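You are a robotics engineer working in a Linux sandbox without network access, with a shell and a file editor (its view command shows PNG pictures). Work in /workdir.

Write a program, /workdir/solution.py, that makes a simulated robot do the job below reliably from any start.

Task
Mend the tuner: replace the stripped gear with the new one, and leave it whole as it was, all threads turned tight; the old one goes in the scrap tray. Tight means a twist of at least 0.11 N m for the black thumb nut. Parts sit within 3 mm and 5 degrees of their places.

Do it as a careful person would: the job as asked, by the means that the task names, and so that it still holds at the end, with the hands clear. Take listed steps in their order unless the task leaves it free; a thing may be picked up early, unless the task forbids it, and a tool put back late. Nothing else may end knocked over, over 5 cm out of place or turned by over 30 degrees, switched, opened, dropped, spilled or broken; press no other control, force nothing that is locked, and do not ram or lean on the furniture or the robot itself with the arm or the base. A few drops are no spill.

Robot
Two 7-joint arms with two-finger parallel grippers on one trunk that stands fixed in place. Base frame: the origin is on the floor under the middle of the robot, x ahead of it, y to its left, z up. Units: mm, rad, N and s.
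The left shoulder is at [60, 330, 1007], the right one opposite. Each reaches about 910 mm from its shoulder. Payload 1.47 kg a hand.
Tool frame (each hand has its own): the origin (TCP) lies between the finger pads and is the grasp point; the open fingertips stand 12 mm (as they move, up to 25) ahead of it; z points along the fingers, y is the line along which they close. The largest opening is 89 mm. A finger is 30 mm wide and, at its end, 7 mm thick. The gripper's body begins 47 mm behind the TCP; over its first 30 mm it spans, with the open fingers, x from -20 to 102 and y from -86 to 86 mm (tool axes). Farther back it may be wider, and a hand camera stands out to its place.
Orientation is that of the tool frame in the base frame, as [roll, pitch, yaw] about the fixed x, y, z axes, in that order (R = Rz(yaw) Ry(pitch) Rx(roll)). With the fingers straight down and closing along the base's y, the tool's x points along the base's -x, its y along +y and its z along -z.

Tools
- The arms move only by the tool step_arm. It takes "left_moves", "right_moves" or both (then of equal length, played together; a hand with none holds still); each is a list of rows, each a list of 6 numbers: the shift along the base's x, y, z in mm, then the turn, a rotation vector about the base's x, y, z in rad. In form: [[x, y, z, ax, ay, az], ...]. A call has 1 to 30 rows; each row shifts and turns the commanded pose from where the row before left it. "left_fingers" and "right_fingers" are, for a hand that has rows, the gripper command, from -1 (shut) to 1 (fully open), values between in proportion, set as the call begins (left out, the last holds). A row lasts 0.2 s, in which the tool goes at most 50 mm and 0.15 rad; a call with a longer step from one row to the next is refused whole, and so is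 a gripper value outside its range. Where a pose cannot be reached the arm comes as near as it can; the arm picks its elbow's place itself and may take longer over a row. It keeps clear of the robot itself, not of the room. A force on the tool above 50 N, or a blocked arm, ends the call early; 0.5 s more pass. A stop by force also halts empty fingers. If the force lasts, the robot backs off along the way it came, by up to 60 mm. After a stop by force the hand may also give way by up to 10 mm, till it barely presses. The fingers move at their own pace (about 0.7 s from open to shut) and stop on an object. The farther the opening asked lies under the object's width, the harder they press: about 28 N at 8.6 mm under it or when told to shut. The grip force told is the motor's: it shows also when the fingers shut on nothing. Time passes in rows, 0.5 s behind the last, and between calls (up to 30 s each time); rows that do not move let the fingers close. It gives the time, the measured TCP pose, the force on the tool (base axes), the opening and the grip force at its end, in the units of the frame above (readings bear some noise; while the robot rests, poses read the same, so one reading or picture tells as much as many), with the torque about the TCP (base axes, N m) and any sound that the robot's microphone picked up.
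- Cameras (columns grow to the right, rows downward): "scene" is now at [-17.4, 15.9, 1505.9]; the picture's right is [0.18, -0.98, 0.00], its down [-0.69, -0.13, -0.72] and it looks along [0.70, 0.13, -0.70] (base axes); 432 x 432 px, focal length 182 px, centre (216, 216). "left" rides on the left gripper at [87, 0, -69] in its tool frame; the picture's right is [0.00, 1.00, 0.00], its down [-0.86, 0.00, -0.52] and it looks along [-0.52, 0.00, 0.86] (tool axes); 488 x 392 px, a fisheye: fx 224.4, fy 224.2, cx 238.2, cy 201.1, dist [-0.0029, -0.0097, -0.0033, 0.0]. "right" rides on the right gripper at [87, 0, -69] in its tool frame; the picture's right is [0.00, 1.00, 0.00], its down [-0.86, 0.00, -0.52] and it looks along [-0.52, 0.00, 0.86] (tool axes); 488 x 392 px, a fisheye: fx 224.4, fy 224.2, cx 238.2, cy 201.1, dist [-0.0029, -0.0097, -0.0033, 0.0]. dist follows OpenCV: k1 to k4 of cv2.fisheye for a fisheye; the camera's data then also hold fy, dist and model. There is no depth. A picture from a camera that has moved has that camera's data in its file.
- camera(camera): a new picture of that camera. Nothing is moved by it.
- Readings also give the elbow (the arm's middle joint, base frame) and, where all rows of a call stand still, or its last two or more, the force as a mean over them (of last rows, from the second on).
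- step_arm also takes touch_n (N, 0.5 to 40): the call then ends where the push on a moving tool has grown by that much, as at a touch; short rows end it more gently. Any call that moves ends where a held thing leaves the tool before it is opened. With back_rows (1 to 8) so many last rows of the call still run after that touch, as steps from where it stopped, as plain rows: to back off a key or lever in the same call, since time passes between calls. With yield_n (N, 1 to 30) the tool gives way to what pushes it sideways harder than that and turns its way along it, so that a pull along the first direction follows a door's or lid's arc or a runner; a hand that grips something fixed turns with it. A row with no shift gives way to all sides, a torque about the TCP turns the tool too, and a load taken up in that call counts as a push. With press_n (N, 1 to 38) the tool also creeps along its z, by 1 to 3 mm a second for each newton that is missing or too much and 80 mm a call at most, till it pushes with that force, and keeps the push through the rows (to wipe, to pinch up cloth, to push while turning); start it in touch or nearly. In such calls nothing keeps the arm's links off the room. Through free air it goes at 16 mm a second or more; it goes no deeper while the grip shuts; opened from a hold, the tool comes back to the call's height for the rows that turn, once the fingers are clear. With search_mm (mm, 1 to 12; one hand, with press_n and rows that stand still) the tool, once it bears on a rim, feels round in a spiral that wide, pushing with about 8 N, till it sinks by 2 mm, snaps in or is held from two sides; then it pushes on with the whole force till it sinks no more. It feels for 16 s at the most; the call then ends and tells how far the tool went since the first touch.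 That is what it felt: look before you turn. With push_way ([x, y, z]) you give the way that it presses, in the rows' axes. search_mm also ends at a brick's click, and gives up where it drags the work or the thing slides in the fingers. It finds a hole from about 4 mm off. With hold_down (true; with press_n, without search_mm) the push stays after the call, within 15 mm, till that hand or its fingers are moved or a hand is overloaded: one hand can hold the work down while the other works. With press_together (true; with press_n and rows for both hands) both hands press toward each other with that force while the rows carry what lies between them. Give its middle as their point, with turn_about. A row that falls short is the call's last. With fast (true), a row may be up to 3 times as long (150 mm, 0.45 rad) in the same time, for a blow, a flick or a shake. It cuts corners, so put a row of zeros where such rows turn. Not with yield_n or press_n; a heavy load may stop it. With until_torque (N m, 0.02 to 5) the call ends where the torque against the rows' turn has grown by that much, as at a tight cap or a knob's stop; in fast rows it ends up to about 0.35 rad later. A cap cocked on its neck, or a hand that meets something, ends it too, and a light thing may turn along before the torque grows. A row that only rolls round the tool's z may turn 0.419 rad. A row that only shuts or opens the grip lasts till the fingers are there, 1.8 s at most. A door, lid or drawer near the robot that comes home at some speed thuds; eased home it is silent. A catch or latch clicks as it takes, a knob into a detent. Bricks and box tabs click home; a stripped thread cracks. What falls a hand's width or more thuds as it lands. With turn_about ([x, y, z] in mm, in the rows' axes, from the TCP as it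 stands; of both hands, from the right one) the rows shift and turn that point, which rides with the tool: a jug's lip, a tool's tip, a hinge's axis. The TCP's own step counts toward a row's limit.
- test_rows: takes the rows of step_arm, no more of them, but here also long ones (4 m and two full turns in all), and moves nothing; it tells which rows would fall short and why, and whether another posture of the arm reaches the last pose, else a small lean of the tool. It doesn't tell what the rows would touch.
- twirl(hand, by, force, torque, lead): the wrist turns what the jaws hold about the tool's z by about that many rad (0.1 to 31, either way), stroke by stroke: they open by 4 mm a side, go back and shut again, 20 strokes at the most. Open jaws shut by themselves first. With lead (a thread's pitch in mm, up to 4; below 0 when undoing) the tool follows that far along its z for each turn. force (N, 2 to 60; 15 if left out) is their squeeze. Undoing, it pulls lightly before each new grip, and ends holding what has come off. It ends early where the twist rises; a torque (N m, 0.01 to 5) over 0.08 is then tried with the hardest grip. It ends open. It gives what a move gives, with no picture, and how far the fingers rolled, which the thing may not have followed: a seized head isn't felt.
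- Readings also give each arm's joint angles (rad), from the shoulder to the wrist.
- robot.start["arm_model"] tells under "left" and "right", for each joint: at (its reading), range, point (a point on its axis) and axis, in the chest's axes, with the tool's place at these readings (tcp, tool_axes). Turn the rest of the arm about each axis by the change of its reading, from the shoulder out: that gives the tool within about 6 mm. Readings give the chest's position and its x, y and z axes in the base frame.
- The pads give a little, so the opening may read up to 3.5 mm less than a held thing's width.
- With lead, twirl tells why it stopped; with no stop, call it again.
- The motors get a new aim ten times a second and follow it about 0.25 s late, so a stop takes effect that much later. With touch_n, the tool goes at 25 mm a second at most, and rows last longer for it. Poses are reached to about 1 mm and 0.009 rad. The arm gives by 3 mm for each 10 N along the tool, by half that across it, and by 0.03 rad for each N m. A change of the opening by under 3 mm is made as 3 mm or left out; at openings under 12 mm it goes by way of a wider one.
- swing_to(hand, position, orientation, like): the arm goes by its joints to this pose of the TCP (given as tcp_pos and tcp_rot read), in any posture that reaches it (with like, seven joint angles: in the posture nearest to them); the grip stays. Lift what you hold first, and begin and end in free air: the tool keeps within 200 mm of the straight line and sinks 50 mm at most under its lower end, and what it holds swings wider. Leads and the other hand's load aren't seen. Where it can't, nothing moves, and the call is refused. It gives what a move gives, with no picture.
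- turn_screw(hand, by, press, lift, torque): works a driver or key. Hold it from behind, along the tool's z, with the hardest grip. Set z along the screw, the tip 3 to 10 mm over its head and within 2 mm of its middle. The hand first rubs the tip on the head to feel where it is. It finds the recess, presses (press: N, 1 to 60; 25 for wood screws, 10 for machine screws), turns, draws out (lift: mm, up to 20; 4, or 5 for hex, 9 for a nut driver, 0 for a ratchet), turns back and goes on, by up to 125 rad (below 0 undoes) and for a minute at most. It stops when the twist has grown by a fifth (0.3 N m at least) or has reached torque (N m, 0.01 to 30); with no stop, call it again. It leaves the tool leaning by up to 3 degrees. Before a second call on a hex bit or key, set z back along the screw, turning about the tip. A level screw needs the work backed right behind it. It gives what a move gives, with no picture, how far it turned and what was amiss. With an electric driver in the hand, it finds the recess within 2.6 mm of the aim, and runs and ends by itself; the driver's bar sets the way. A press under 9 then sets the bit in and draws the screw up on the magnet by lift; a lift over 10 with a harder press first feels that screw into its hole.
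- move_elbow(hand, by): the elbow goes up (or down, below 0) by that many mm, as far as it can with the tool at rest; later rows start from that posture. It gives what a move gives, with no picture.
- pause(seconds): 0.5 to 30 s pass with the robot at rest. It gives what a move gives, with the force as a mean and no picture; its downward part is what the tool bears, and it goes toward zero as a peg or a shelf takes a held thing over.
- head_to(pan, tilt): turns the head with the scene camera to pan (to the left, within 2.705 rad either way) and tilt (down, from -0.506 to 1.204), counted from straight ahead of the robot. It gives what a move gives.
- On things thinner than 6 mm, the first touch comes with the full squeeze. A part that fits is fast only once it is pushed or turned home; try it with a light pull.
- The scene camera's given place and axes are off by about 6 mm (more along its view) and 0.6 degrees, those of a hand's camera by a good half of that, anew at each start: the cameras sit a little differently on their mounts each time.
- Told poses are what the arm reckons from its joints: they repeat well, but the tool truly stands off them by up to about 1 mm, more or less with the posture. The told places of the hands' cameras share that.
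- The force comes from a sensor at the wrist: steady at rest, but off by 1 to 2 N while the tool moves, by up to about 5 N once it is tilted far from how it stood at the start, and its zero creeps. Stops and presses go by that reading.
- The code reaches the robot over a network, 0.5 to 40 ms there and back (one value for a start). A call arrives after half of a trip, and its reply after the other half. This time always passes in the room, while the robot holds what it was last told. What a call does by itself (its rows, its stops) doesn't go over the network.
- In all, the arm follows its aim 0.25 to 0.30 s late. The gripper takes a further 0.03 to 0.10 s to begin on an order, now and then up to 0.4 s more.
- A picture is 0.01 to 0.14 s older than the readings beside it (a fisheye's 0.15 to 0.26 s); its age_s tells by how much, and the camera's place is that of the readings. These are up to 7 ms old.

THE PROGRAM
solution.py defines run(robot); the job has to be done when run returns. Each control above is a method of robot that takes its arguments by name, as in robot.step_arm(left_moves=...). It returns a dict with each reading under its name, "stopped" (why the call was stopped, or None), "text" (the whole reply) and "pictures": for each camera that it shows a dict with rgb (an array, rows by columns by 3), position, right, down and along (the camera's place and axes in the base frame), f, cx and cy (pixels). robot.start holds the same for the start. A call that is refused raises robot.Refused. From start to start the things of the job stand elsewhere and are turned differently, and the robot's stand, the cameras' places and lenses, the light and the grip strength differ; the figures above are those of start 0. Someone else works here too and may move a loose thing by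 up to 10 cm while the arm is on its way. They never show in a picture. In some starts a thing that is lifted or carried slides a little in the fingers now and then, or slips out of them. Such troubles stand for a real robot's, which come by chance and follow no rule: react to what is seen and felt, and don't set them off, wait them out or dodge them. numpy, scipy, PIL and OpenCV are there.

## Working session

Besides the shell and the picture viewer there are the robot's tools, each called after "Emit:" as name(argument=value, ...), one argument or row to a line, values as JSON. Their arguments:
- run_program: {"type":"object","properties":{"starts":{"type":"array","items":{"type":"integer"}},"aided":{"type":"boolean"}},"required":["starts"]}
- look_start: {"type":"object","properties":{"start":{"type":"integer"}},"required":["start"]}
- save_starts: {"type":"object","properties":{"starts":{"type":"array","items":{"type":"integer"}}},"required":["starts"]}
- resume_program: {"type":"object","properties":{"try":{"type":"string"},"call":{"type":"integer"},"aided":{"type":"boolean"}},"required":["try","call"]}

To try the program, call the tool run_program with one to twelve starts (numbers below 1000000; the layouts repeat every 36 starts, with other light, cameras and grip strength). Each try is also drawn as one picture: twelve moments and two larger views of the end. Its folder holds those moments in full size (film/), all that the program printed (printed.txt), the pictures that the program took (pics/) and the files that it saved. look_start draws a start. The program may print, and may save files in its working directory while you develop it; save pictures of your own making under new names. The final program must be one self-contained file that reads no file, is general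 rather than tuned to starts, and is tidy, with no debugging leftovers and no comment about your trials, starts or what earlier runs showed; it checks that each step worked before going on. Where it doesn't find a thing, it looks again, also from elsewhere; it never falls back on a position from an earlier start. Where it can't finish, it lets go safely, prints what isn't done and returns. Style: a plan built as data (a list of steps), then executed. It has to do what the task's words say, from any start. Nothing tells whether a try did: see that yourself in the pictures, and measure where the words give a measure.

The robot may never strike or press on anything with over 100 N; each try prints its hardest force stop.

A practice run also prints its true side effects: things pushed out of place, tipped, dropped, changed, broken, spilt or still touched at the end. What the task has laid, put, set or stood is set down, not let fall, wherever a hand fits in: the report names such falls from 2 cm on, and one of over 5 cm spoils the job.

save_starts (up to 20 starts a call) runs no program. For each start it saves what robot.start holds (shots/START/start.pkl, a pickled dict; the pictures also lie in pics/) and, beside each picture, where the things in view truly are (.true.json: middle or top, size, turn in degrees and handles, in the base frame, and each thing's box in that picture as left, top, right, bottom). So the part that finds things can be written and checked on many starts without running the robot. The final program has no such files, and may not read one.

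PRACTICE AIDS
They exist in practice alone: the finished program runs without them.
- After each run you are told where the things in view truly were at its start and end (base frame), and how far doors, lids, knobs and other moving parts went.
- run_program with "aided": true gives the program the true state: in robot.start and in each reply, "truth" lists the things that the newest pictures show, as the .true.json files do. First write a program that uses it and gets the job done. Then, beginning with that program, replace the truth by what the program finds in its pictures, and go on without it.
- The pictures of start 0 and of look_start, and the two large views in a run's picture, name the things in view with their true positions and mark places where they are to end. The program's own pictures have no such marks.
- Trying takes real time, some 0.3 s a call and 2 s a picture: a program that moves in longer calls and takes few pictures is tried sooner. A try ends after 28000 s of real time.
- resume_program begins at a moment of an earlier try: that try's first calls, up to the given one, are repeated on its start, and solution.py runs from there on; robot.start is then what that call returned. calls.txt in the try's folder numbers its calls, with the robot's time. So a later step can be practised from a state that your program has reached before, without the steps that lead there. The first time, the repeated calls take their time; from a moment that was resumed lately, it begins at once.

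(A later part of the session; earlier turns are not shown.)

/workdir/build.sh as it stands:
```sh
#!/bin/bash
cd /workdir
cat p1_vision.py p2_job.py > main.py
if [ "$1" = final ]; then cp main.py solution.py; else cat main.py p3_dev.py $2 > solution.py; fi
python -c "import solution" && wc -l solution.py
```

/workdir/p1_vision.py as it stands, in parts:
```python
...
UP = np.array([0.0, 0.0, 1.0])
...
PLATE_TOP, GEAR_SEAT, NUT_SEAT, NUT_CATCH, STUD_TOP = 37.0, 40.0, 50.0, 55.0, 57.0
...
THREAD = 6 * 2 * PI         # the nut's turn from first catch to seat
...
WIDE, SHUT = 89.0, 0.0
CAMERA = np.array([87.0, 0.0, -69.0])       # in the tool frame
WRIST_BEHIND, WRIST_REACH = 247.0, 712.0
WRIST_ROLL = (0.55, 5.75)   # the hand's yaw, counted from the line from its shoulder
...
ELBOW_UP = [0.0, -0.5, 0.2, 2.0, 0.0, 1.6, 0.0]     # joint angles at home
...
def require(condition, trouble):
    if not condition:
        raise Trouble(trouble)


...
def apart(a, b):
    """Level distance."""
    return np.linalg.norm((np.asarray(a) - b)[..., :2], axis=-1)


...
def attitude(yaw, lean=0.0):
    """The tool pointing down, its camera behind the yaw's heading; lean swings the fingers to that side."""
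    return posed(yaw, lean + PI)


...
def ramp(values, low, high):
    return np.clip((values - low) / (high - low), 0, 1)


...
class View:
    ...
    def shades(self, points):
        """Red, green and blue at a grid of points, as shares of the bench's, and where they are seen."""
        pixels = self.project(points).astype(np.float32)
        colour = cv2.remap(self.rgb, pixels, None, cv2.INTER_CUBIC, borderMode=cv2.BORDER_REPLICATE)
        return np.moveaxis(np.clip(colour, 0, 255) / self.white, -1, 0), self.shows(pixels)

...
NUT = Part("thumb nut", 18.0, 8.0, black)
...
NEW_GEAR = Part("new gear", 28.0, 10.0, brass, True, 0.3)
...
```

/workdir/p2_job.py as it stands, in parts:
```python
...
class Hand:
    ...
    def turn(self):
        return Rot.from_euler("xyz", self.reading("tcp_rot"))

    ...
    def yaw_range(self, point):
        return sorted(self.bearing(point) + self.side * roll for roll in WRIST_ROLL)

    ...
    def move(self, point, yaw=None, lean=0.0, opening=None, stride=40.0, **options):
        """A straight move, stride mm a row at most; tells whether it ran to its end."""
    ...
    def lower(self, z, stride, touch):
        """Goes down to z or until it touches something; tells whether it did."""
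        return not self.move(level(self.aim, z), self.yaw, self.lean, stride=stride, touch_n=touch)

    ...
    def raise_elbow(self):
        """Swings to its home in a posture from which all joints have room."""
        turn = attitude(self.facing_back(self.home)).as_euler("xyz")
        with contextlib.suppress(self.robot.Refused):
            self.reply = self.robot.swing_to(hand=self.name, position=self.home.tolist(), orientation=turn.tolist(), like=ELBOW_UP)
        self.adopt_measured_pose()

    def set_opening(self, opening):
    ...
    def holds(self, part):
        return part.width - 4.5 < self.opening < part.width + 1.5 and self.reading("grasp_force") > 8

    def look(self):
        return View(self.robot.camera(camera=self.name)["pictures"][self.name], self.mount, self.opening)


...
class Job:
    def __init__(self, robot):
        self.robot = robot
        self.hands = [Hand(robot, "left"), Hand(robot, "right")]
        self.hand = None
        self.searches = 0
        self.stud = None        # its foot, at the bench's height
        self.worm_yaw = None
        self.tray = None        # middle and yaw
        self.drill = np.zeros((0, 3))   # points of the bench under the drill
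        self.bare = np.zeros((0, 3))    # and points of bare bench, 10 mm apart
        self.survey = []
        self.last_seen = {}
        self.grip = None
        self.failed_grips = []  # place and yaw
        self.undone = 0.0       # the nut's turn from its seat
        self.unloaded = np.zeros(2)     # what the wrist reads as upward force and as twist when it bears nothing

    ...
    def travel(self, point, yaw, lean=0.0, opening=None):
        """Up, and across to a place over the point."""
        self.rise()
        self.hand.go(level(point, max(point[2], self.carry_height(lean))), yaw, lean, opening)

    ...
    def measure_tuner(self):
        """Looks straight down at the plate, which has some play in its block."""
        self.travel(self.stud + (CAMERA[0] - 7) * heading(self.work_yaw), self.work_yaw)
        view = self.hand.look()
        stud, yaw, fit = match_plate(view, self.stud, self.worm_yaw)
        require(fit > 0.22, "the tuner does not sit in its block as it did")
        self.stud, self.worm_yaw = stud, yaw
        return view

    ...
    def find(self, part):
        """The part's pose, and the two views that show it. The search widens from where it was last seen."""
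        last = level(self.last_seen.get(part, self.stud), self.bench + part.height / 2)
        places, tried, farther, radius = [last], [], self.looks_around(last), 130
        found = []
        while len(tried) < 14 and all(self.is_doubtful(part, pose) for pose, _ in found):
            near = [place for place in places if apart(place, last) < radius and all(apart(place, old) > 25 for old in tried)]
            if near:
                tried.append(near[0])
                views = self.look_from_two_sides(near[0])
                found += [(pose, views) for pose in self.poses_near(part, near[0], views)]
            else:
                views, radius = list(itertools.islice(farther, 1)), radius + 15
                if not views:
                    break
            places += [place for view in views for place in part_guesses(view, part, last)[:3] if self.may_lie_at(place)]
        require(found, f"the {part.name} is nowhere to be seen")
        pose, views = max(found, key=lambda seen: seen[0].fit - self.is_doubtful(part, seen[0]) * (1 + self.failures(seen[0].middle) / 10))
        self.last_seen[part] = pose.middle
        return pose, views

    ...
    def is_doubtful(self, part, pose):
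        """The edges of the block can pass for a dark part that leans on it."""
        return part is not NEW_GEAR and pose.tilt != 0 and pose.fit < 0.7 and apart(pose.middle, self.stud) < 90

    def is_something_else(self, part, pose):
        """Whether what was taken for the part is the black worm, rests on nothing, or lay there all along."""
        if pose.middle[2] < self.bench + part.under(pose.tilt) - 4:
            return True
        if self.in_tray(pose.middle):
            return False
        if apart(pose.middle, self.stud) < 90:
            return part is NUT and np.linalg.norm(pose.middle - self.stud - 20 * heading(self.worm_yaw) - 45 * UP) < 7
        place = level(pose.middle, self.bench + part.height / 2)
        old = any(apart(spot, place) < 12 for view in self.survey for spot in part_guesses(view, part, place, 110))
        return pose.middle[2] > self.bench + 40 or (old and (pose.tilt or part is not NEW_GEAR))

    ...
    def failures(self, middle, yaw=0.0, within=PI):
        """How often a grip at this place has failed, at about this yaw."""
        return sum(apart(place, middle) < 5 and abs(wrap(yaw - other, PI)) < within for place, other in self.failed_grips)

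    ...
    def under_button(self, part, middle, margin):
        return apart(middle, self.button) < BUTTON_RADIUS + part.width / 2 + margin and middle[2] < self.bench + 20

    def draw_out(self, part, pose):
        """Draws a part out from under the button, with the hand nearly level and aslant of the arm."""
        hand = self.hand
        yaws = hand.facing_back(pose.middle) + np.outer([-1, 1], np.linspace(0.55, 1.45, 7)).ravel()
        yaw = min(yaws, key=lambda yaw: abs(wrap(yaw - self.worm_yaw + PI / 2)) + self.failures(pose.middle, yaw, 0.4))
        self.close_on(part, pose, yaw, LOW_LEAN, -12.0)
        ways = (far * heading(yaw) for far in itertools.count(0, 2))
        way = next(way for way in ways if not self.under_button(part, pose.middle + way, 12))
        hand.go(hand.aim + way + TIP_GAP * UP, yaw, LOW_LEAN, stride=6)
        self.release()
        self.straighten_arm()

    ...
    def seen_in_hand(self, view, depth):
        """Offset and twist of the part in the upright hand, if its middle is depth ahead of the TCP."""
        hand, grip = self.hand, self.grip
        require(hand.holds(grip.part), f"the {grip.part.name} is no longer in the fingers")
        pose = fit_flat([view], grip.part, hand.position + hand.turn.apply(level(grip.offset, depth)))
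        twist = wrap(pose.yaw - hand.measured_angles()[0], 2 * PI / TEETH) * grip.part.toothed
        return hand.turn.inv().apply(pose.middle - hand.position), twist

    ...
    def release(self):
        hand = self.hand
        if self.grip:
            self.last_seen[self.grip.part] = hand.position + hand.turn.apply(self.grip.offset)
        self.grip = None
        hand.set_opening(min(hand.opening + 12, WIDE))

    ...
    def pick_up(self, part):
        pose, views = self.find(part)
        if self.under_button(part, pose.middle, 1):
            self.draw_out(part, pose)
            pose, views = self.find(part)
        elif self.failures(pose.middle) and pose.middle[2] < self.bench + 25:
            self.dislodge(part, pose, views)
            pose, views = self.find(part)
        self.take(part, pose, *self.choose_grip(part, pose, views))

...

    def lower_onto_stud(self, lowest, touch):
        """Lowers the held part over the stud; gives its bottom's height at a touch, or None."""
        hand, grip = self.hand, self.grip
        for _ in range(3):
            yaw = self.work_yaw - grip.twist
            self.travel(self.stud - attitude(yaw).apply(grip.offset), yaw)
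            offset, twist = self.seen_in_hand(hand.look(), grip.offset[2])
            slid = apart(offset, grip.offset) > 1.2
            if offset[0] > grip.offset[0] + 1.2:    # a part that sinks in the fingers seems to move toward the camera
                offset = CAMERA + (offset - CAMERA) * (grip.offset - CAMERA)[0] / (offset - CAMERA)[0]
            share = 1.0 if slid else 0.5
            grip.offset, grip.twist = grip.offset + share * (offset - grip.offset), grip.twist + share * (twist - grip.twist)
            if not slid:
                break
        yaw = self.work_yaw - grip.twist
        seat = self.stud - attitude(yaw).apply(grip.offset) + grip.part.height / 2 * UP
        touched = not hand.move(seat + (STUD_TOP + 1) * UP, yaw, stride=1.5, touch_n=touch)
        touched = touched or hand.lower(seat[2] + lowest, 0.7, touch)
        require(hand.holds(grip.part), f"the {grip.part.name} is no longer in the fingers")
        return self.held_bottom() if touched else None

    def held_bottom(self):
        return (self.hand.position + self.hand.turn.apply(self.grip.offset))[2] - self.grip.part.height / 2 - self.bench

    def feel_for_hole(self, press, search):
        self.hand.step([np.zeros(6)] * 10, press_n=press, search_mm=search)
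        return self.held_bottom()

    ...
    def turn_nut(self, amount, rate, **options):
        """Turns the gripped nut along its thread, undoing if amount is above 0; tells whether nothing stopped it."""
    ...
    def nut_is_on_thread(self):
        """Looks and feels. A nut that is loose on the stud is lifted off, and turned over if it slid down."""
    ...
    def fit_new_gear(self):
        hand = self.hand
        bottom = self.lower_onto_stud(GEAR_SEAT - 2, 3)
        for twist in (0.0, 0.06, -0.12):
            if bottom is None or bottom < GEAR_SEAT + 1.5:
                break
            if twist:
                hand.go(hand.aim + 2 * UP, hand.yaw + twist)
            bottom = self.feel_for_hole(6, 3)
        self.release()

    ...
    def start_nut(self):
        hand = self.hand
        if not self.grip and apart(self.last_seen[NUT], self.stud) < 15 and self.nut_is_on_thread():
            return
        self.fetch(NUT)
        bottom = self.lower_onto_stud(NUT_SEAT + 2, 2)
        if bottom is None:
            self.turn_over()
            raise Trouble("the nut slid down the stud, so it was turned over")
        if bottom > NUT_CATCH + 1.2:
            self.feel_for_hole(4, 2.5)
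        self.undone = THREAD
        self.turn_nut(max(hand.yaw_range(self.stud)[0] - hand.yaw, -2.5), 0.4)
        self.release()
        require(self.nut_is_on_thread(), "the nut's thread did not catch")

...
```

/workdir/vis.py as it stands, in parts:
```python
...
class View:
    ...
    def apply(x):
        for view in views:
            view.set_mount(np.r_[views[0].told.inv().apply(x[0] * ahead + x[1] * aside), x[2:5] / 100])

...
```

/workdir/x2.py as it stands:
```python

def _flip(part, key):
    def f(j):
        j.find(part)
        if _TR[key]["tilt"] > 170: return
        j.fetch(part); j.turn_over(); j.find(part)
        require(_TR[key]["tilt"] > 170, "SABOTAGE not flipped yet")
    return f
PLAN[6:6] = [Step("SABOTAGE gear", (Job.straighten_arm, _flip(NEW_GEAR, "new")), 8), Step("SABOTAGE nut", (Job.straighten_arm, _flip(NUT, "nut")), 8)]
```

```bash
cd /workdir && cp p1_vision.py p1_vision.py.bak48 && cp p2_job.py p2_job.py.bak48 && python - <<'EOF'
s = open('p2_job.py').read()

old = s[s.index('    def lower_onto_stud(self'):s.index('    def held_bottom(self')]
new = '''    def lower_onto_stud(self, lowest, touch):
        """Lowers the held part over the stud until it touches; gives its bottom's height.

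        One picture cannot tell which way a part has slid in the fingers, so such a part is gripped anew.
        The limit for that widens each time, in case a shadow only makes it seem so.
        """
        hand, grip = self.hand, self.grip
        yaw = self.work_yaw - grip.twist
        self.travel(self.stud - attitude(yaw).apply(grip.offset), yaw)
        offset, twist = self.seen_in_hand(hand.look(), grip.offset[2])
        self.slides = self.slides + 1 if apart(offset, grip.offset) > 1.3 + 0.4 * self.slides else 0
        require(not self.slides, f"the {grip.part.name} slid in the fingers")
        grip.offset, grip.twist = (grip.offset + offset) / 2, (grip.twist + twist) / 2
        yaw = self.work_yaw - grip.twist
        seat = self.stud - attitude(yaw).apply(grip.offset) + grip.part.height / 2 * UP
        if hand.move(seat + (STUD_TOP + 1) * UP, yaw, stride=1.5, touch_n=touch):
            hand.lower(seat[2] + lowest, 0.7, touch)
        require(hand.holds(grip.part), f"the {grip.part.name} is no longer in the fingers")
        return self.held_bottom()

'''
s = s.replace(old, new)

s = s.replace('''        self.failed_grips = []  # place and yaw
''', '''        self.failed_grips = []  # place and yaw
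        self.slides = 0         # how often in a row a part has slid on its way to the stud
''')

s = s.replace('''            if bottom is None or bottom < GEAR_SEAT + 1.5:''', '''            if bottom < GEAR_SEAT + 1.5:''')

old = s[s.index('        bottom = self.lower_onto_stud(NUT_SEAT + 2, 2)'):s.index('        self.release()\n        require(self.nut_is_on_thread()')]
new = '''        bottom = self.lower_onto_stud(NUT_SEAT - 2, 2)
        if bottom > NUT_CATCH + 1.2:
            self.feel_for_hole(4, 2.5)
        self.undone = THREAD
        if bottom > NUT_CATCH - 2.5:
            self.turn_nut(max(hand.yaw_range(self.stud)[0] - hand.yaw, -2.5), 0.4)
'''
s = s.replace(old, new)

s = s.replace('''        pose, views = self.find(part)
        if self.under_button(part, pose.middle, 1):
''', '''        pose, views = self.find(part)
        require(part is not NUT or pose.tilt or apart(pose.middle, self.stud) > 2.5, "the nut may be caught on its thread")
        if self.under_button(part, pose.middle, 1):
''')
open('p2_job.py', 'w').write(s)
EOF
diff p2_job.py.bak48 p2_job.py; cat p3_dev.py; awk 'length > 130 {print FILENAME": "FNR": "length}' p1_vision.py p2_job.py
```

```text
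196a197
>         self.slides = 0         # how often in a row a part has slid on its way to the stud
555a557
>         require(part is not NUT or pose.tilt or apart(pose.middle, self.stud) > 2.5, "the nut may be caught on its thread")
587c589,593
<         """Lowers the held part over the stud; gives its bottom's height at a touch, or None."""
---
>         """Lowers the held part over the stud until it touches; gives its bottom's height.
> 
>         One picture cannot tell which way a part has slid in the fingers, so such a part is gripped anew.
>         The limit for that widens each time, in case a shadow only makes it seem so.
>         """
589,599c595,600
<         for _ in range(3):
<             yaw = self.work_yaw - grip.twist
<             self.travel(self.stud - attitude(yaw).apply(grip.offset), yaw)
<             offset, twist = self.seen_in_hand(hand.look(), grip.offset[2])
<             slid = apart(offset, grip.offset) > 1.2
<             if offset[0] > grip.offset[0] + 1.2:    # a part that sinks in the fingers seems to move toward the camera
<                 offset = CAMERA + (offset - CAMERA) * (grip.offset - CAMERA)[0] / (offset - CAMERA)[0]
<             share = 1.0 if slid else 0.5
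<             grip.offset, grip.twist = grip.offset + share * (offset - grip.offset), grip.twist + share * (twist - grip.twist)
<             if not slid:
<                 break
---
>         yaw = self.work_yaw - grip.twist
>         self.travel(self.stud - attitude(yaw).apply(grip.offset), yaw)
>         offset, twist = self.seen_in_hand(hand.look(), grip.offset[2])
>         self.slides = self.slides + 1 if apart(offset, grip.offset) > 1.3 + 0.4 * self.slides else 0
>         require(not self.slides, f"the {grip.part.name} slid in the fingers")
>         grip.offset, grip.twist = (grip.offset + offset) / 2, (grip.twist + twist) / 2
602,603c603,604
<         touched = not hand.move(seat + (STUD_TOP + 1) * UP, yaw, stride=1.5, touch_n=touch)
<         touched = touched or hand.lower(seat[2] + lowest, 0.7, touch)
---
>         if hand.move(seat + (STUD_TOP + 1) * UP, yaw, stride=1.5, touch_n=touch):
>             hand.lower(seat[2] + lowest, 0.7, touch)
605c606
<         return self.held_bottom() if touched else None
---
>         return self.held_bottom()
876c877
<             if bottom is None or bottom < GEAR_SEAT + 1.5:
---
>             if bottom < GEAR_SEAT + 1.5:
892,895c893
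<         bottom = self.lower_onto_stud(NUT_SEAT + 2, 2)
<         if bottom is None:
<             self.turn_over()
<             raise Trouble("the nut slid down the stud, so it was turned over")
---
>         bottom = self.lower_onto_stud(NUT_SEAT - 2, 2)
899c897,898
<         self.turn_nut(max(hand.yaw_range(self.stud)[0] - hand.yaw, -2.5), 0.4)
---
>         if bottom > NUT_CATCH - 2.5:
>             self.turn_nut(max(hand.yaw_range(self.stud)[0] - hand.yaw, -2.5), 0.4)


# ================= development hooks =================
import pickle as _pk, sys as _sys, time as _time, traceback as _tb
np.set_printoptions(suppress=True, precision=2, linewidth=200)
_LOG = []; _N = [0]; _TR = {}; _JOB = [None]; _T = [0.0]
def _log(*a):
    with open("log.txt", "a") as f: print(f"{_T[0]:6.1f}", *a, file=f)
def _fmt(x):
    if isinstance(x, (float, np.floating)): return f"{x:.2f}"
    if isinstance(x, np.ndarray): return str(x) if x.size < 12 else f"<{x.shape}>"
    if isinstance(x, (list, tuple)): return "(" + ", ".join(_fmt(y) for y in x[:5]) + ")"
    if isinstance(x, Part): return x.name
    if isinstance(x, Pose): return f"Pose[{x.middle} yaw {np.degrees(x.yaw):.1f} tilt {x.tilt:.2f} fit {x.fit:.2f}]"
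    if isinstance(x, View): return f"v{getattr(x, 'n', '?')}"
    if isinstance(x, (Job, Hand)) or callable(x): return ""
    return str(x)
def _trace(owner, name, args=True):
    f = owner[name] if isinstance(owner, dict) else getattr(owner, name)
    def g(*a, **k):
        r = f(*a, **k)
        _log(name, *([_fmt(x) for x in a] if args else []), "->", _fmt(r * [1, 1, 1, 100, 100, 100, 100] if name == "calibrate" else r))
        return r
    if isinstance(owner, dict): owner[name] = g
    else: setattr(owner, name, g)
for _n in ("find_bench_height", "tuner_guesses", "find_tray", "calibrate", "match_tuner", "match_plate"): _trace(globals(), _n, False)
for _n in ("find_part", "part_guesses", "fit_flat"): _trace(globals(), _n)
_trace(globals(), "tray_is_at", False)
_ta = Job.twist_after
def _ta2(s, t):
    r = _ta(s, t); _log(f"twist {t:.2f} undone {s.undone:.2f} -> {r:.3f}"); return r
Job.twist_after = _ta2
_gn = Job.grip_nut
def _gn2(s, y):
    _gn(s, y); _log(f"#{s.robot.calls} grip_nut undone {s.undone:.1f} tcp {s.hand.position} open {s.hand.opening} grasp {s.hand.reading('grasp_force')} F {s.hand.reading('ft_force')} unloaded {s.unloaded}")
Job.grip_nut = _gn2
_nl = Job.nut_lifts_free
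def _nl2(s):
    r = _nl(s); _log("lift F", s.hand.reading("ft_force"), s.unloaded, s.hand.position, r); return r
Job.nut_lifts_free = _nl2
for _n in ("nut_is_on_thread", "free_spot", "choose_grip", "seen_in_hand", "lower_onto_stud", "feel_for_hole", "nut_lifts_free", "shift_bench", "wind_up", "break_nut_loose", "feel_top"): _trace(Job, _n)
_SHORT = {"black thumb nut": "nut", "stripped gear": "old", "new gear": "new", "scrap tray inside": "tray", "open gear tuner": "tuner"}
class _Robot:
    def __init__(s, r): s._r = r; s.start = r.start; s.Refused = r.Refused; s.calls = 0
    def __getattr__(s, k):
        def call(**a):
            r = getattr(s._r, k)(**a); s.calls += 1; _T[0] = r.get("clock", _T[0]); s.last = r
            if r.get("stopped"): _log(f"#{s.calls} STOP", r["stopped"][:110], *[(r[h + "_tcp_pos"], r[h + "_ft_force"], r[h + "_moment"]) for h in ("left", "right") if h + "_moves" in a])
            for l in r["text"].split("\n") if k != "camera" else []:
                if l and not l.startswith(("left", "right", "chest", "head", "clock", "stopped")): _log(f"#{s.calls} TEXT", l[:200])
            return r
        return call
_look = Hand.look
def _look2(s):
    v = _look(s); _N[0] += 1; v.n = _N[0]; tr = {_SHORT[t["name"]]: t for t in s.robot.last.get("truth") or [] if t["name"] in _SHORT}; _TR.update(tr)
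    who = "/".join(_sys._getframe(k).f_code.co_name for k in (2, 1))
    _pk.dump(dict(pic=v.picture, mount=s.mount.copy(), opening=s.opening, pos=s.position, rot=s.reading("tcp_rot"), known=dict(_TR), who=who, stud=_JOB[0].stud, yaw=_JOB[0].worm_yaw), open(f"v{v.n:03d}.pkl", "wb"))
    g = _JOB[0].grip; ex = ""
    if g and (t := tr.get({"thumb nut": "nut", "stripped gear": "old", "new gear": "new"}[g.part.name])):
        ex = f"HELD {s.turn.inv().apply(np.array(t['centre']) - s.position)} tilt {t['tilt']} twist {np.degrees(wrap(np.radians(t['yaw']) - s.measured_angles()[0], PI / 2)):.1f}"
    now = {k: (t.get("centre", t.get("top")), t["yaw"], t.get("tilt")) for k, t in tr.items()}
    ch = {k: x for k, x in now.items() if _LAST.get(k) != x}; _LAST.update(now)
    _log(f"#{s.robot.calls} v{v.n} {who} tcp {s.position} yaw {s.yaw:.2f} open {s.opening} q {s.reading('joint angles')[[0,2,4]]}", ex, str(ch).replace(".0", "").replace("'", "") if ch else "")
    return v
_LAST = {}
Hand.look = _look2
_attempt = attempt
def attempt(job, what, actions):
    _JOB[0] = job; _log(f"#{job.robot.calls} ==== {what}")
    if job.hand and not job.grip and what.startswith(("take the thumb", "put", "seat", "screw")):
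        st = {k: v for k, v in job.__dict__.items() if k not in ("robot", "hands", "hand", "grip", "last_seen", "survey")}
        _pk.dump(dict(st=st, hand=job.hand.name, mount=job.hand.mount, seen={p.name: x for p, x in job.last_seen.items()}, survey=[v.picture for v in job.survey]), open(f"state{job.robot.calls:03d}.pk", "wb"))
    def wrapped(f):
        def g(j):
            try: f(j)
            except Trouble as t: _log("TROUBLE", t, "@", "/".join(x.name for x in _tb.extract_tb(t.__traceback__)[1:] if x.name not in ("g", "require"))); raise
            except Exception: _log("TROUBLE", _tb.format_exc()); raise
        return g
    return _attempt(job, what, [wrapped(f) for f in actions])
_run = run
def run(robot):
    t = _time.time()
    try: _run(_Robot(robot))
    except Exception: _log(_tb.format_exc()); print(_tb.format_exc()[-600:])
    print(f"t={_T[0]:.0f} real={_time.time() - t:.0f}")

def _restore(robot, path):
    s = _pk.load(open(path, "rb")); job = Job(robot); job.__dict__.update(s["st"]); _JOB[0] = job
    job.hand = job.hands[s["hand"] == "right"]; job.hand.mount = s["mount"]
    job.last_seen = {p: s["seen"][p.name] for p in (NUT, OLD_GEAR, NEW_GEAR) if p.name in s["seen"]}
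    job.survey = [View(p, s["mount"]) for p in s["survey"]]
    return job

_mv = Hand.move
def _mv2(s, point, yaw=None, lean=0.0, *a, **k):
    y0 = s.yaw; r = _mv(s, point, yaw, lean, *a, **k)
    if not r and not s.reply["stopped"]:
        _log("SHORT", point, "got", s.position, f"yaw {y0:.2f} ->", _fmt(yaw), f"got {s.yaw:.2f} lean {lean:.2f} got {s.lean:.2f}", s.reading("joint angles"), s.reading("elbow"))
    return r
Hand.move = _mv2
_hc = hub_contrast
def hub_contrast(v, m):
    r = _hc(v, m); _log(f"HUB {r:.3f} true tilt", _TR.get("new", {}).get("tilt")); return r
p1_vision.py: 389: 131
p1_vision.py: 558: 135
p2_job.py: 131: 131
p2_job.py: 375: 139
```

```bash
cd /workdir && sed -n 110,561p p1_vision.py
```

```text
    """Index of the greatest value, to a fraction of a step."""
    index = np.array(np.unravel_index(np.argmax(values), values.shape))
    fine = index.astype(float)
    for axis, step in enumerate(np.eye(values.ndim, dtype=int)):
        if 0 < index[axis] < values.shape[axis] - 1:
            a, b, c = (values[tuple(index + k * step)] for k in (-1, 0, 1))
            fine[axis] += 0.5 * (a - c) / min(a - 2 * b + c, -1e-9)
    return fine


def best_places(scores, points, least, spacing):
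    """The points at which scores has a local maximum of least or more, the best first."""
    scores = blur(scores, 1)
    tops = (scores == ndimage.maximum_filter(scores, spacing)) & (scores >= least)
    return list(points[tops][np.argsort(-scores[tops])])


def climb(score, start, steps):
    """The values near start at which score is greatest, and that score."""
    start, steps = np.array(start, float), np.array(steps, float)
    simplex = np.vstack([np.zeros(len(start)), np.eye(len(start))])
    best = optimize.minimize(lambda x: -score(start + x * steps), simplex[0], method="Nelder-Mead",
                             options=dict(initial_simplex=simplex, xatol=0.05, fatol=1e-3))
    return start + best.x * steps, -best.fun


# ---------------------------------------------------------------- pictures

class View:
    """One picture and its camera. The mount holds the camera's error: shift, turn and share of focal length."""

    def __init__(self, picture, mount=np.zeros(7), opening=WIDE):
        self.picture, self.opening = picture, opening
        self.rgb = np.asarray(picture["rgb"], np.float32)
        self.fisheye = picture.get("model") == "fisheye"
        self.middle = np.array([picture["cx"], picture["cy"]])
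        self.told = Rot.from_matrix(np.array([picture[axis] for axis in ("right", "down", "along")]).T)
        self.set_mount(mount)
        colours = self.rgb[self.shows(np.indices(self.rgb.shape[1::-1]).T)]
        light = colours.sum(-1)
        low, high = np.percentile(light, [80, 95])
        self.white = np.median(colours[(light >= low) & (light <= high)], axis=0) + 1

    def set_mount(self, mount):
        self.position = np.array(self.picture["position"]) + self.told.apply(np.array(mount[:3]))
        self.axes = (self.told * Rot.from_rotvec(np.array(mount[3:6]))).as_matrix()
        self.focal = np.array([self.picture["f"], self.picture.get("fy", self.picture["f"])]) * (1 + mount[6])

    def bend(self, angle):
        return 1 + sum(k * angle ** (2 * i + 2) for i, k in enumerate(self.picture["dist"]))

    def project(self, points):
        local = (points - self.position) @ self.axes
        if not self.fisheye:
            return self.middle + self.focal * local[..., :2] / np.maximum(local[..., 2:], 1e-3)
        off = np.linalg.norm(local[..., :2], axis=-1, keepdims=True) + 1e-9
        angle = np.minimum(np.arctan2(off, local[..., 2:]), 1.5)
        return self.middle + self.focal * angle * self.bend(angle) * local[..., :2] / off

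    def on_level(self, pixels, z):
        """Where the rays through these pixels of a hand's camera meet the height z."""
        flat = (pixels - self.middle) / self.focal
        off = np.linalg.norm(flat, axis=-1, keepdims=True) + 1e-9
        angle = off
        for _ in range(4):
            angle = off / self.bend(angle)
        rays = np.concatenate([np.sin(angle) * flat / off, np.cos(angle)], -1) @ self.axes.T
        return self.position + rays * (z - self.position[2]) / rays[..., 2:]

    def shows(self, pixels):
        """Which pixels show the room, and not the lens's rim or the gripper."""
        inside = ((pixels > 1) & (pixels < np.array(self.rgb.shape[1::-1]) - 2)).all(-1)
        if self.fisheye:
            across, down = np.moveaxis((pixels - self.middle) / self.focal, -1, 0)
            past_pads = abs(across) - self.opening / 270
            fingers = (down > 0.05) & (past_pads > -0.07) & (past_pads < 0.12 + 1.3 * down)
            inside &= (np.hypot(across, down) < 1.0) & (down < 0.52) & ~fingers
        return inside

    def shades(self, points):
        """Red, green and blue at a grid of points, as shares of the bench's, and where they are seen."""
        pixels = self.project(points).astype(np.float32)
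        colour = cv2.remap(self.rgb, pixels, None, cv2.INTER_CUBIC, borderMode=cv2.BORDER_REPLICATE)
        return np.moveaxis(np.clip(colour, 0, 255) / self.white, -1, 0), self.shows(pixels)

    def bare(self, points):
        """Where the bare bench is seen, lit or in shadow."""
        rgb, seen = self.shades(points)
        red, green, blue = (blur(channel, 1) for channel in rgb)
        return seen & (green > 0.35) & (red < 1.25 * green) & (red > 0.85 * green) & (blue > 0.7 * green)


def find_bench_height(views, centre, heights):
    """The height at which the views, laid flat, look most alike."""
    scores = np.zeros(len(heights))
    for k, z in enumerate(heights):
        laid = [view.shades(lattice(level(centre, z), 320, 4)) for view in views]
        laid = [(blur(np.minimum(rgb[2], 1), 0.7) - blur(np.minimum(rgb[2], 1), 4), seen) for rgb, seen in laid]
        for (a, seen_a), (b, seen_b) in itertools.combinations(laid, 2):
            both = seen_a & seen_b
            scores[k] += (a * b)[both].sum() / np.sqrt(((a * a)[both].sum() + 10) * ((b * b)[both].sum() + 10))
    return np.interp(peak(scores)[0], np.arange(len(heights)), heights)


def grain_matches(views, centre, reach, pitch=0.7, half=15):
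    """Pairs of pixels that show the same bit of the bench's grain: view, view, pixel, pixel."""
    points = lattice(centre, 220, pitch)
    grains, masks = [], []
    for view in views:
        (_, green, blue), _ = view.shades(points)
        grain = np.log(green + blue + 0.1)
        grains.append(blur(grain, 1) - blur(grain, 4))
        steep = apart(points, view.position) < 1.3 * (view.position[2] - centre[2])
        masks.append(ndimage.minimum_filter(ndimage.median_filter(view.bare(points), 5) & steep, 2 * half + 7))
    span = half + int(reach / pitch)
    found = []
    for i, j in itertools.combinations(range(len(views)), 2):
        for r, c in itertools.product(range(span, len(points) - span, half + 5), repeat=2):
            if masks[i][r, c] and masks[j][r, c]:
                score = cv2.matchTemplate(grains[j][r - span:r + span + 1, c - span:c + span + 1],
                                          grains[i][r - half:r + half + 1, c - half:c + half + 1], cv2.TM_CCOEFF_NORMED)
                if score.max() > 0.55:
                    shift = np.append(peak(score) - (span - half), 0) * pitch
                    found.append((i, j, *views[i].project(points[r, c]), *views[j].project(points[r, c] + shift)))
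    return np.array(found).reshape(-1, 6)


def calibrate(views, centre, mount, reaches):
    """The mount with which all views agree on the grain of a bench at centre's height."""
    unit = np.array([1, 1, 1, 0.01, 0.01, 0.01, 0.01])
    leeway = np.r_[30, 30, 30, 3, 3, 3, 1, np.ones(3 * len(views))]

    def misfit(x):
        ends = np.zeros((2, len(found), 3))
        for k, view in enumerate(views):
            view.set_mount(x[:7] * unit)
            view.position += x[7 + 3 * k:10 + 3 * k]
            for side in range(2):
                rows = found[:, side] == k
                ends[side, rows] = view.on_level(found[rows, 2 + 2 * side:4 + 2 * side], centre[2])
        return (ends[0] - ends[1])[:, :2]

    def weighted(x):
        return np.r_[(misfit(x) * weights[:, None]).ravel(), 0.5 * x / leeway]

    for reach in reaches:
        for view in views:
            view.set_mount(mount)
        found = grain_matches(views, centre, reach)
        require(len(found) >= 60, "the bench shows too little grain to calibrate the camera")
        x = np.r_[mount / unit, np.zeros(3 * len(views))]
        weights = np.ones(len(found))
        for scale in (reach / 4, reach / 8, 0.6, 0.4):
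            error = np.linalg.norm(misfit(x), axis=1)
            weights = 1 / (1 + (error / max(scale, np.percentile(error, 30))) ** 2)
            x = optimize.least_squares(weighted, x).x
        require(np.median(np.linalg.norm(misfit(x), axis=1)) < 0.6, "the views disagree on the bench's grain")
        mount = x[:7] * unit
    for view in views:
        view.set_mount(mount)
    return mount


# ---------------------------------------------------------------- the tuner and the tray

def tuner_guesses(views, centre, half=380, pitch=2.5):
    """Places that show a dark middle on a bright plate on a brown block, the likeliest first."""
    total = 0
    for view in views:
        (top_red, _, _), _ = view.shades(lattice(centre + NUT_SEAT * UP, half, pitch))
        (red, green, blue), seen = view.shades(lattice(centre + PLATE_TOP * UP, half, pitch))
        brown = ramp(red / (blue + 0.05), 1.15, 1.5) * ramp(red, 0.15, 0.3) * ramp(green / (blue + 0.05), 0.9, 1.1)
        dark = ring_mean(ramp(top_red, 0.75, 0.45), 0, 9, pitch)
        bright = ring_mean(ramp(blue, 0.45, 0.8) * (1 - brown), 14, 24, pitch)
        alone = ring_mean(view.bare(lattice(centre + 20 * UP, half, pitch)), 70, 90, pitch)
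        total = total + dark * bright * alone * ring_mean(brown * seen, 29, 37, pitch) ** 2
    return best_places(total, lattice(centre, half, pitch), 0.005, 31)


def off_plate(a, b):
    """Distance outside the plate's edge; a runs from the stud toward the worm, b along the worm."""
    a, b = abs(a - 3.5) - 20, abs(b) - 20
    return np.hypot(np.maximum(a, 0), np.maximum(b, 0)) + np.minimum(np.maximum(a, b), 0) - 4


def whole_tuner(a, b):
    worm = (abs(a - 20) < 5) & (abs(b) < 11)
    shaft = (abs(a - 20) < 2.5) & (b < -12)
    return ((off_plate(a, b) < 0) & (np.hypot(a, b) > 14) & ~worm) | shaft


def plate_edge(a, b):
    off = off_plate(a, b)
    return -off * np.exp(-off ** 2 / 2) * ((a < 11) | ((a > 25.5) & (abs(b) < 12)))


def match_pattern(view, stud, pattern, reach, yaws, pitch, size=32):
    """Stud and yaw at which a light-and-dark pattern at the plate's height fits best, and how well."""
    (_, _, blue), _ = view.shades(lattice(stud + PLATE_TOP * UP, size + reach, pitch))
    offsets = lattice(np.zeros(3), size, pitch)
    scores = np.array([cv2.matchTemplate(blue.astype(np.float32), blur(pattern(*along_across(offsets, 0, yaw)), 0.7),
                                         cv2.TM_CCOEFF_NORMED) for yaw in yaws])
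    turn, *shift = peak(scores)
    place = stud + np.append(np.array(shift) - (scores.shape[1] - 1) / 2, 0) * pitch
    return place, np.interp(turn, np.arange(len(yaws)), yaws), scores.max()


def match_tuner(view, guess):
    return match_pattern(view, guess, whole_tuner, 60, np.arange(-PI, PI, PI / 36), 1.0)


def match_plate(view, stud, yaw):
    return match_pattern(view, stud, plate_edge, 7, yaw + np.linspace(-0.12, 0.12, 17), 0.25)


def tuner_heights(a, b):
    """How high the tuner and its block stand over the bench, without gear and nut."""
    boxes = [(0, 0, 57, 42, 9.0), (0, 0, 38, 41, PLATE_TOP), (20, 0, 7, 26, NUT_SEAT), (20, -38, 4, 16, NUT_SEAT),
             (*BUTTON, BUTTON_RADIUS, BUTTON_RADIUS - 2, NUT_SEAT), (0, 0, 4, 4, STUD_TOP)]
    return np.max([top * ((abs(a - a0) < da) & (abs(b - b0) < db)) for a0, b0, da, db, top in boxes], axis=0)


def tray_red(red, green, blue):
    return (red > 0.15) * ramp(red / (green + 0.03), 1.7, 2.1) * ramp(green / (blue + 0.02), 1.35, 1.15)


def tray_inset(points, tray):
    return (TRAY_SIZE / 2 - abs(np.stack(along_across(points, *tray), -1))).min(-1)


def find_tray(views, centre, half=380, pitch=2.0):
    """The red tray's middle and the heading of its short side, or None."""
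    points = lattice(centre + (TRAY_RIM - 4) * UP, half, pitch)
    votes, counts = 0, 0.3
    for view in views:
        rgb, seen = view.shades(points)
        votes += seen * tray_red(*rgb)
        counts += seen
    red = ndimage.binary_closing(votes / counts > 0.3, iterations=3)
    trays = []
    for outline in cv2.findContours(red.astype(np.uint8), cv2.RETR_EXTERNAL, cv2.CHAIN_APPROX_SIMPLE)[0]:
        corners = cv2.boxPoints(cv2.minAreaRect(outline))[:, ::-1] * pitch
        sides = sorted((corners[1] - corners[0], corners[2] - corners[1]), key=np.linalg.norm)
        misfit = abs(np.linalg.norm(sides, axis=1) - TRAY_SIZE).sum()
        if misfit < 30 and cv2.contourArea(outline) * pitch ** 2 > 0.6 * TRAY_SIZE.prod():
            trays.append((misfit, level(points[0, 0, :2] + corners.mean(0), centre[2]), np.arctan2(*sides[0][::-1])))
    return min(trays, key=lambda tray: tray[0])[1:] if trays else None


def tray_is_at(view, tray):
    """Whether a view that may show only some of the tray has it where it was."""
    points = lattice(tray[0] + (TRAY_RIM - 4) * UP, 170, 2.0)
    rgb, seen = view.shades(points)
    red, inside = seen & (tray_red(*rgb) > 0.3), seen & (tray_inset(points, tray) > 0)
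    return (red & inside).sum() > 0.65 * (red | inside).sum()


def drill_base(views, centre, pitch=5.0):
    """Points of the bench that the drill's green base covers; its table hangs over them."""
    points = lattice(centre + 20 * UP, 400, pitch)
    votes = 0
    for view in views:
        (red, green, blue), seen = view.shades(points)
        votes += seen & (green > 1.25 * red) & (green > 0.12) & (green > 0.9 * blue)
    return points[ndimage.binary_opening(votes > 0, iterations=2)] - 20 * UP


# ---------------------------------------------------------------- the loose parts

def black(red, green, blue):
    return ramp(red, 0.5, 0.35) * ramp(red - blue, 0.12, 0.06) * ramp(green - red, 0.08, 0.04)


def dark_brown(red, green, blue):
    return ramp(red, 0.68, 0.55) * ramp(red / (blue + 0.03), 1.2, 1.5) * ramp(green / (blue + 0.02), 1.02, 1.12) \
        * ramp(green / (red + 0.02), 0.85, 0.75)


def brass(red, green, blue):
    return ramp(green / (blue + 0.03), 1.25, 1.7) * ramp(green / (red + 0.02), 0.62, 0.75) * ramp(red / (green + 0.02), 0.85, 0.95)


@dataclass(frozen=True)
class Part:
    name: str
    width: float
    height: float
    colour: callable
    toothed: bool = False
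    least_fit: float = 0.45     # of its outline, for a spot of its colour to be taken for it

    def slices(self, swell):
        """The part's outline at nine heights, about its middle."""
        turn = np.linspace(0, 2 * PI, 6 * TEETH, endpoint=False)
        gaps = ramp(np.cos(TEETH * (turn + HOLE_TO_TEETH)), -0.6, 0.6)
        radius = self.width / 2 + swell - self.toothed * TOOTH_DEPTH * gaps
        heights = np.linspace(0, self.height - self.toothed * HUB_HEIGHT, 9) - self.height / 2
        return np.stack(np.broadcast_arrays(radius * np.cos(turn), radius * np.sin(turn), heights[:, None]), -1)

    def mouth(self):
        """The corners of the square hole in a gear's top."""
        return np.array([[(1, 1, 1), (-1, 1, 1), (-1, -1, 1), (1, -1, 1)]]) * [HOLE, HOLE, self.height] / 2

    def spins(self):
        """Turns about its axis in which the part looks different, in steps of a sixth of a tooth."""
        return np.arange(6 * TEETH // 4 if self.toothed else 1) * 2 * PI / TEETH / 6

    def under(self, tilt):
        """How far the part reaches under its middle."""
        return self.width / 2 * abs(np.sin(tilt)) + self.height / 2 * abs(np.cos(tilt))


NUT = Part("thumb nut", 18.0, 8.0, black)
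OLD_GEAR = Part("stripped gear", 28.0, 10.0, dark_brown, True, 0.38)
NEW_GEAR = Part("new gear", 28.0, 10.0, brass, True, 0.3)


@dataclass
class Pose:
    """How a part lies: flat with a side of its hole toward yaw, or with its axis tilted toward yaw."""
    middle: np.ndarray
    yaw: float
    tilt: float
    fit: float


class Outline:
    """Tells how well a part's outline explains the edges in one view."""

    def __init__(self, view, part, near):
        self.view, self.part = view, part
        half = int((part.width / 2 + 16) * view.focal[0] / np.linalg.norm(near - view.position)) + 4
        middle = view.project(near).round()
        self.size, self.corner = 2 * half + 1, middle - half
        self.colour = cv2.getRectSubPix(view.rgb, (self.size, self.size), tuple(middle))
        self.mean = blur(self.colour, 2)
        self.spread = (blur(self.colour ** 2, 2) - self.mean ** 2).sum(-1) + 60
        self.likeness = part.colour(*np.moveaxis(self.colour / view.white, -1, 0))

    def cover(self, shapes, middle, turn):
        canvas = np.zeros((4 * self.size, 4 * self.size), np.uint8)
        pixels = (self.view.project(shapes @ turn.as_matrix().T + middle) - self.corner) * 4 + 1.5
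        for outline in (pixels * 16).round().astype(np.int32):
            cv2.fillPoly(canvas, [outline], 255, shift=4)
        return blur(cv2.resize(canvas, (self.size, self.size), interpolation=cv2.INTER_AREA), 0.7) / 255

    def explains(self, cover):
        mean = blur(cover, 2)
        spread = blur(cover ** 2, 2) - mean ** 2
        joint = blur(self.colour * cover[..., None], 2) - self.mean * mean[..., None]
        return ((joint ** 2).sum(-1) / self.spread).sum() / (spread.sum() + 1)

    def score(self, middle, turn, swell=-0.2):
        features = [self.part.slices(np.clip(swell, -0.8, 0.5))]
        facing = turn.apply(UP) @ (self.view.position - middle) / np.linalg.norm(self.view.position - middle)
        if self.part.toothed and abs(facing) > 0.5:
            features.append(self.part.mouth() * np.sign(facing))
        return np.mean([self.explains(self.cover(shapes, middle, turn)) for shapes in features])

    def overlap(self, middle, turn):
        cover = self.cover(self.part.slices(0), middle, turn)
        return 2 * (cover * self.likeness).sum() / (cover.sum() + self.likeness.sum() + 1)


def part_guesses(view, part, centre, half=300, pitch=1.5):
    """Places at centre's height that show a spot of the part's colour and size, the likeliest first."""
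    points = lattice(centre, half, pitch)
    rgb, seen = view.shades(points)
    likeness = part.colour(*rgb)
    radius = part.width / 2
    score = ring_mean(likeness * seen, 0, radius - 1, pitch) - ring_mean(likeness, radius + 5, radius + 11, pitch)
    if part is NEW_GEAR:    # glare can wash its colour out
        light = rgb[0] + rgb[1]
        dark_middle = 1 - ring_mean(light, 0, 3, pitch) / (ring_mean(light, 7, 11, pitch) + 0.1)
        score = np.maximum(score, dark_middle * ring_mean(seen * ramp(light, 1.5, 1.8), 7, 11, pitch) ** 4)
    on_bench = ring_mean(view.bare(points), 20, 80, pitch) > 0.25
    return best_places(score * on_bench * (apart(points, centre) < half - 25), points, 0.3, 15)


def fit_flat(views, part, near):
    """The pose of a part that lies flat with its middle at near's height."""
    outlines = [Outline(view, part, near) for view in views]

    def score(x):
        return np.mean([outline.score(level(x, near[2]), posed(x[2]), x[3]) for outline in outlines])

    x = max(((*point[:2], 0, -0.2) for point in lattice(near, 4.5, 1.5).reshape(-1, 3)), key=score)
    x = max(((*point[:2], spin, -0.2) for point in lattice(level(x, 0), 1, 1).reshape(-1, 3) for spin in part.spins()), key=score)
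    x, fit = climb(score, x, (0.7, 0.7, 0.04, -0.3))
    return Pose(level(x, near[2]), x[2], 0.0, fit)


def fit_level(views, part, starts):
    """The pose of a part that lies level at any height, from the best of these middles and spins."""
    outlines = [Outline(view, part, np.mean(starts, axis=0)[:3]) for view in views]

    def score(x):
        return np.mean([outline.score(x[:3], posed(x[3]), x[4]) for outline in outlines])

    x, fit = climb(score, max(((*start, -0.2) for start in starts), key=score), (0.5, 0.5, 2, 0.03, -0.3))
    return Pose(x[:3], x[3], 0.0, fit)


def fit_tilted(views, part, near):
    """The pose of a part that may lie in any way."""
    outlines = [Outline(view, part, near) for view in views]

    def score(x):
        return np.mean([outline.score(x[:3], posed(x[3], x[4]) * posed(x[5])) for outline in outlines])

    def overlap(x):
        return np.mean([outline.overlap(x[:3], posed(x[3], x[4])) for outline in outlines])

    turns = [(yaw, tilt) for tilt in (0.5, 1.0, PI / 2) for yaw in np.arange(12) * PI / 6]
    starts = sorted(((*near, *turn) for turn in turns), key=overlap)[-3:]
    fits = []
    for start in starts:
        x, _ = climb(overlap, start, (2, 2, 3, 0.3, 0.3))
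        x = max(((*x, spin) for spin in part.spins()), key=score)
        fits.append(climb(score, x, (0.7, 0.7, 1, 0.1, 0.1, 0.04)))
    x, fit = max(fits, key=lambda found: found[1])
    return Pose(x[:3], x[3], wrap(x[4], PI), fit)


def find_part(views, part, guess):
    """The pose of the part that the first view shows at guess, on the bench or above it."""
    pixel = views[0].project(guess)
    ray = np.array([views[0].on_level(pixel, guess[2] + rise) for rise in np.arange(0, 62, 2.0)])
    disc = lattice(np.zeros(3), part.width / 2 + 3, 1.5)
    weight = np.where(apart(disc, np.zeros(3)) < part.width / 2, 1, -0.5)
    near = max(ray, key=lambda point: sum((part.colour(*view.shades(point + disc)[0]) * weight).sum() for view in views))
    places = [guess] if near[2] < guess[2] + 7 else [guess, near]
    pose = max((fit_flat(views, part, place) for place in places), key=lambda pose: pose.fit)
    raised = fit_level(views, part, [(*pose.middle, pose.yaw)])
    if abs(raised.middle[2] - guess[2]) > 2.5:
        pose = raised
    if pose.fit < 0.6:
        tilted = fit_tilted(views, part, near)
        if tilted.fit > pose.fit + 0.05 and abs(tilted.tilt) > 0.15:
            return tilted
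    return pose


def hub_contrast(view, middle):
    """How plainly the top of a level gear shows the rim of its hub, on the side toward the camera."""
    toward = np.arctan2(*(view.position - middle)[1::-1])
    radii = np.arange(6, 12, 0.2)
    turn, radius = np.meshgrid(toward + np.linspace(-1.3, 1.3, 53), radii, indexing="ij")
    rgb, _ = view.shades(middle + np.stack(np.broadcast_arrays(radius * np.cos(turn), radius * np.sin(turn), NEW_GEAR.height / 2), -1))
    light = np.log(rgb.sum(0) + 0.05)
    rings = ndimage.gaussian_filter(light, (3, 1)) - ndimage.gaussian_filter(light, (3, 4))
    return np.sqrt(np.mean(rings[:, abs(radii - HUB_RADIUS) < 0.9] ** 2))
```

```bash
cd /workdir && python - <<'EOF'
s = open('p1_vision.py').read()
s = s.replace('''    return ramp(green / (blue + 0.03), 1.25, 1.7) * ramp(green / (red + 0.02), 0.62, 0.75) * ramp(red / (green + 0.02), 0.85, 0.95)
''', '''    return ramp(green / (blue + 0.03), 1.25, 1.7) * ramp(green / (red + 0.02), 0.62, 0.75) \\
        * ramp(red / (green + 0.02), 0.85, 0.95)
''')
s = s.replace('''    rgb, _ = view.shades(middle + np.stack(np.broadcast_arrays(radius * np.cos(turn), radius * np.sin(turn), NEW_GEAR.height / 2), -1))
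''', '''    top = np.stack(np.broadcast_arrays(radius * np.cos(turn), radius * np.sin(turn), NEW_GEAR.height / 2), -1)
    rgb, _ = view.shades(middle + top)
''')
s = s.replace('''CAMERA = np.array([87.0, 0.0, -69.0])       # in the tool frame
''', '''CAMERA_OUT = 87.0           # along the tool's x
''')
open('p1_vision.py', 'w').write(s)
s = open('p2_job.py').read()
s = s.replace("(CAMERA[0] - 7)", "(CAMERA_OUT - 7)")
s = s.replace('''            self.reply = self.robot.swing_to(hand=self.name, position=self.home.tolist(), orientation=turn.tolist(), like=ELBOW_UP)
''', '''            self.reply = self.robot.swing_to(hand=self.name, position=self.home.tolist(), orientation=turn.tolist(),
                                             like=ELBOW_UP)
''')
s = s.replace('''        pose, views = max(found, key=lambda seen: seen[0].fit - self.is_doubtful(part, seen[0]) * (1 + self.failures(seen[0].middle) / 10))
''', '''        pose, views = max(found, key=lambda seen: self.trust(part, seen[0]))
''')
s = s.replace('''    def is_something_else(self, part, pose):
''', '''    def trust(self, part, pose):
        return pose.fit - self.is_doubtful(part, pose) * (1 + self.failures(pose.middle) / 10)

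    def is_something_else(self, part, pose):
''')
open('p2_job.py', 'w').write(s)
EOF
grep -n "CAMERA\b" p1_vision.py p2_job.py x*.py
./build.sh final
python - <<'EOF'
import re,ast
src=open('/workdir/solution.py').read()
t=ast.parse(src)
names=set()
for n in ast.walk(t):
    if isinstance(n,(ast.FunctionDef,ast.ClassDef)): names.add(n.name)
for n in t.body:
    if isinstance(n,ast.Assign):
        for x in ast.walk(n.targets[0]):
            if isinstance(x,ast.Name): names.add(x.id)
for n in sorted(names):
    if len(re.findall(r'\b'+n+r'\b',src))<2: print('unused',n)
print(max(map(len,src.split('\n'))))
EOF
python -m pyflakes solution.py 2>&1 | head; ./build.sh dev x2.py; cat dig.py | head -40
```

```text
1555 solution.py
unused run
130
python3.13: No module named pyflakes
1667 solution.py
import sys,re
def digest(run, start="==== seat the new", end=None):
    on=False; tw=[]
    for l in open(run+'/log.txt'):
        l=l.rstrip()
        if start in l: on=True
        if not on: continue
        if end and end in l: break
        m=re.search(r'twist (\S+) undone (\S+) -> (\S+)',l)
        if m: tw.append((m.group(2),m.group(3)[1:4])); continue
        if tw: print('   twists from',tw[0][0],' '.join(t[1] for t in tw)); tw=[]
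        if any(k in l for k in ('part_guesses','grip_nut','get the hand clear','tray_is_at','nut_lifts_free ','find_tray ->','wind_up','free_spot')): continue
        if 'fit_flat (v' in l and l.split('fit_flat')[1].split(')')[0].count('v')==2: continue
        if re.search(r'v\d+ ',l) and '_look2' in l and 'HELD' not in l and '{' not in l: continue
        l=re.sub(r'stopped in row \d+ \(\w+ hand\): ','',l); l=re.sub(r'changed by as much as was asked; the commanded pose now[^(]*','',l)
        l=l.replace('/_look2','').replace('Pose[','').replace('tilt 0.00 ',''); l=re.sub(r' +',' ',l); l=re.sub(r'(\.\d)\d',r'\1',l) if 'fit' not in l and 'seen' not in l and 'STOP' not in l and 'match' not in l else l
        if 'fit_flat' in l or 'find_part' in l: l=re.sub(r' \[[^\]]*\] ->',' ->',l)
        print(l[:220])
if __name__=='__main__': digest(*sys.argv[1:])
```

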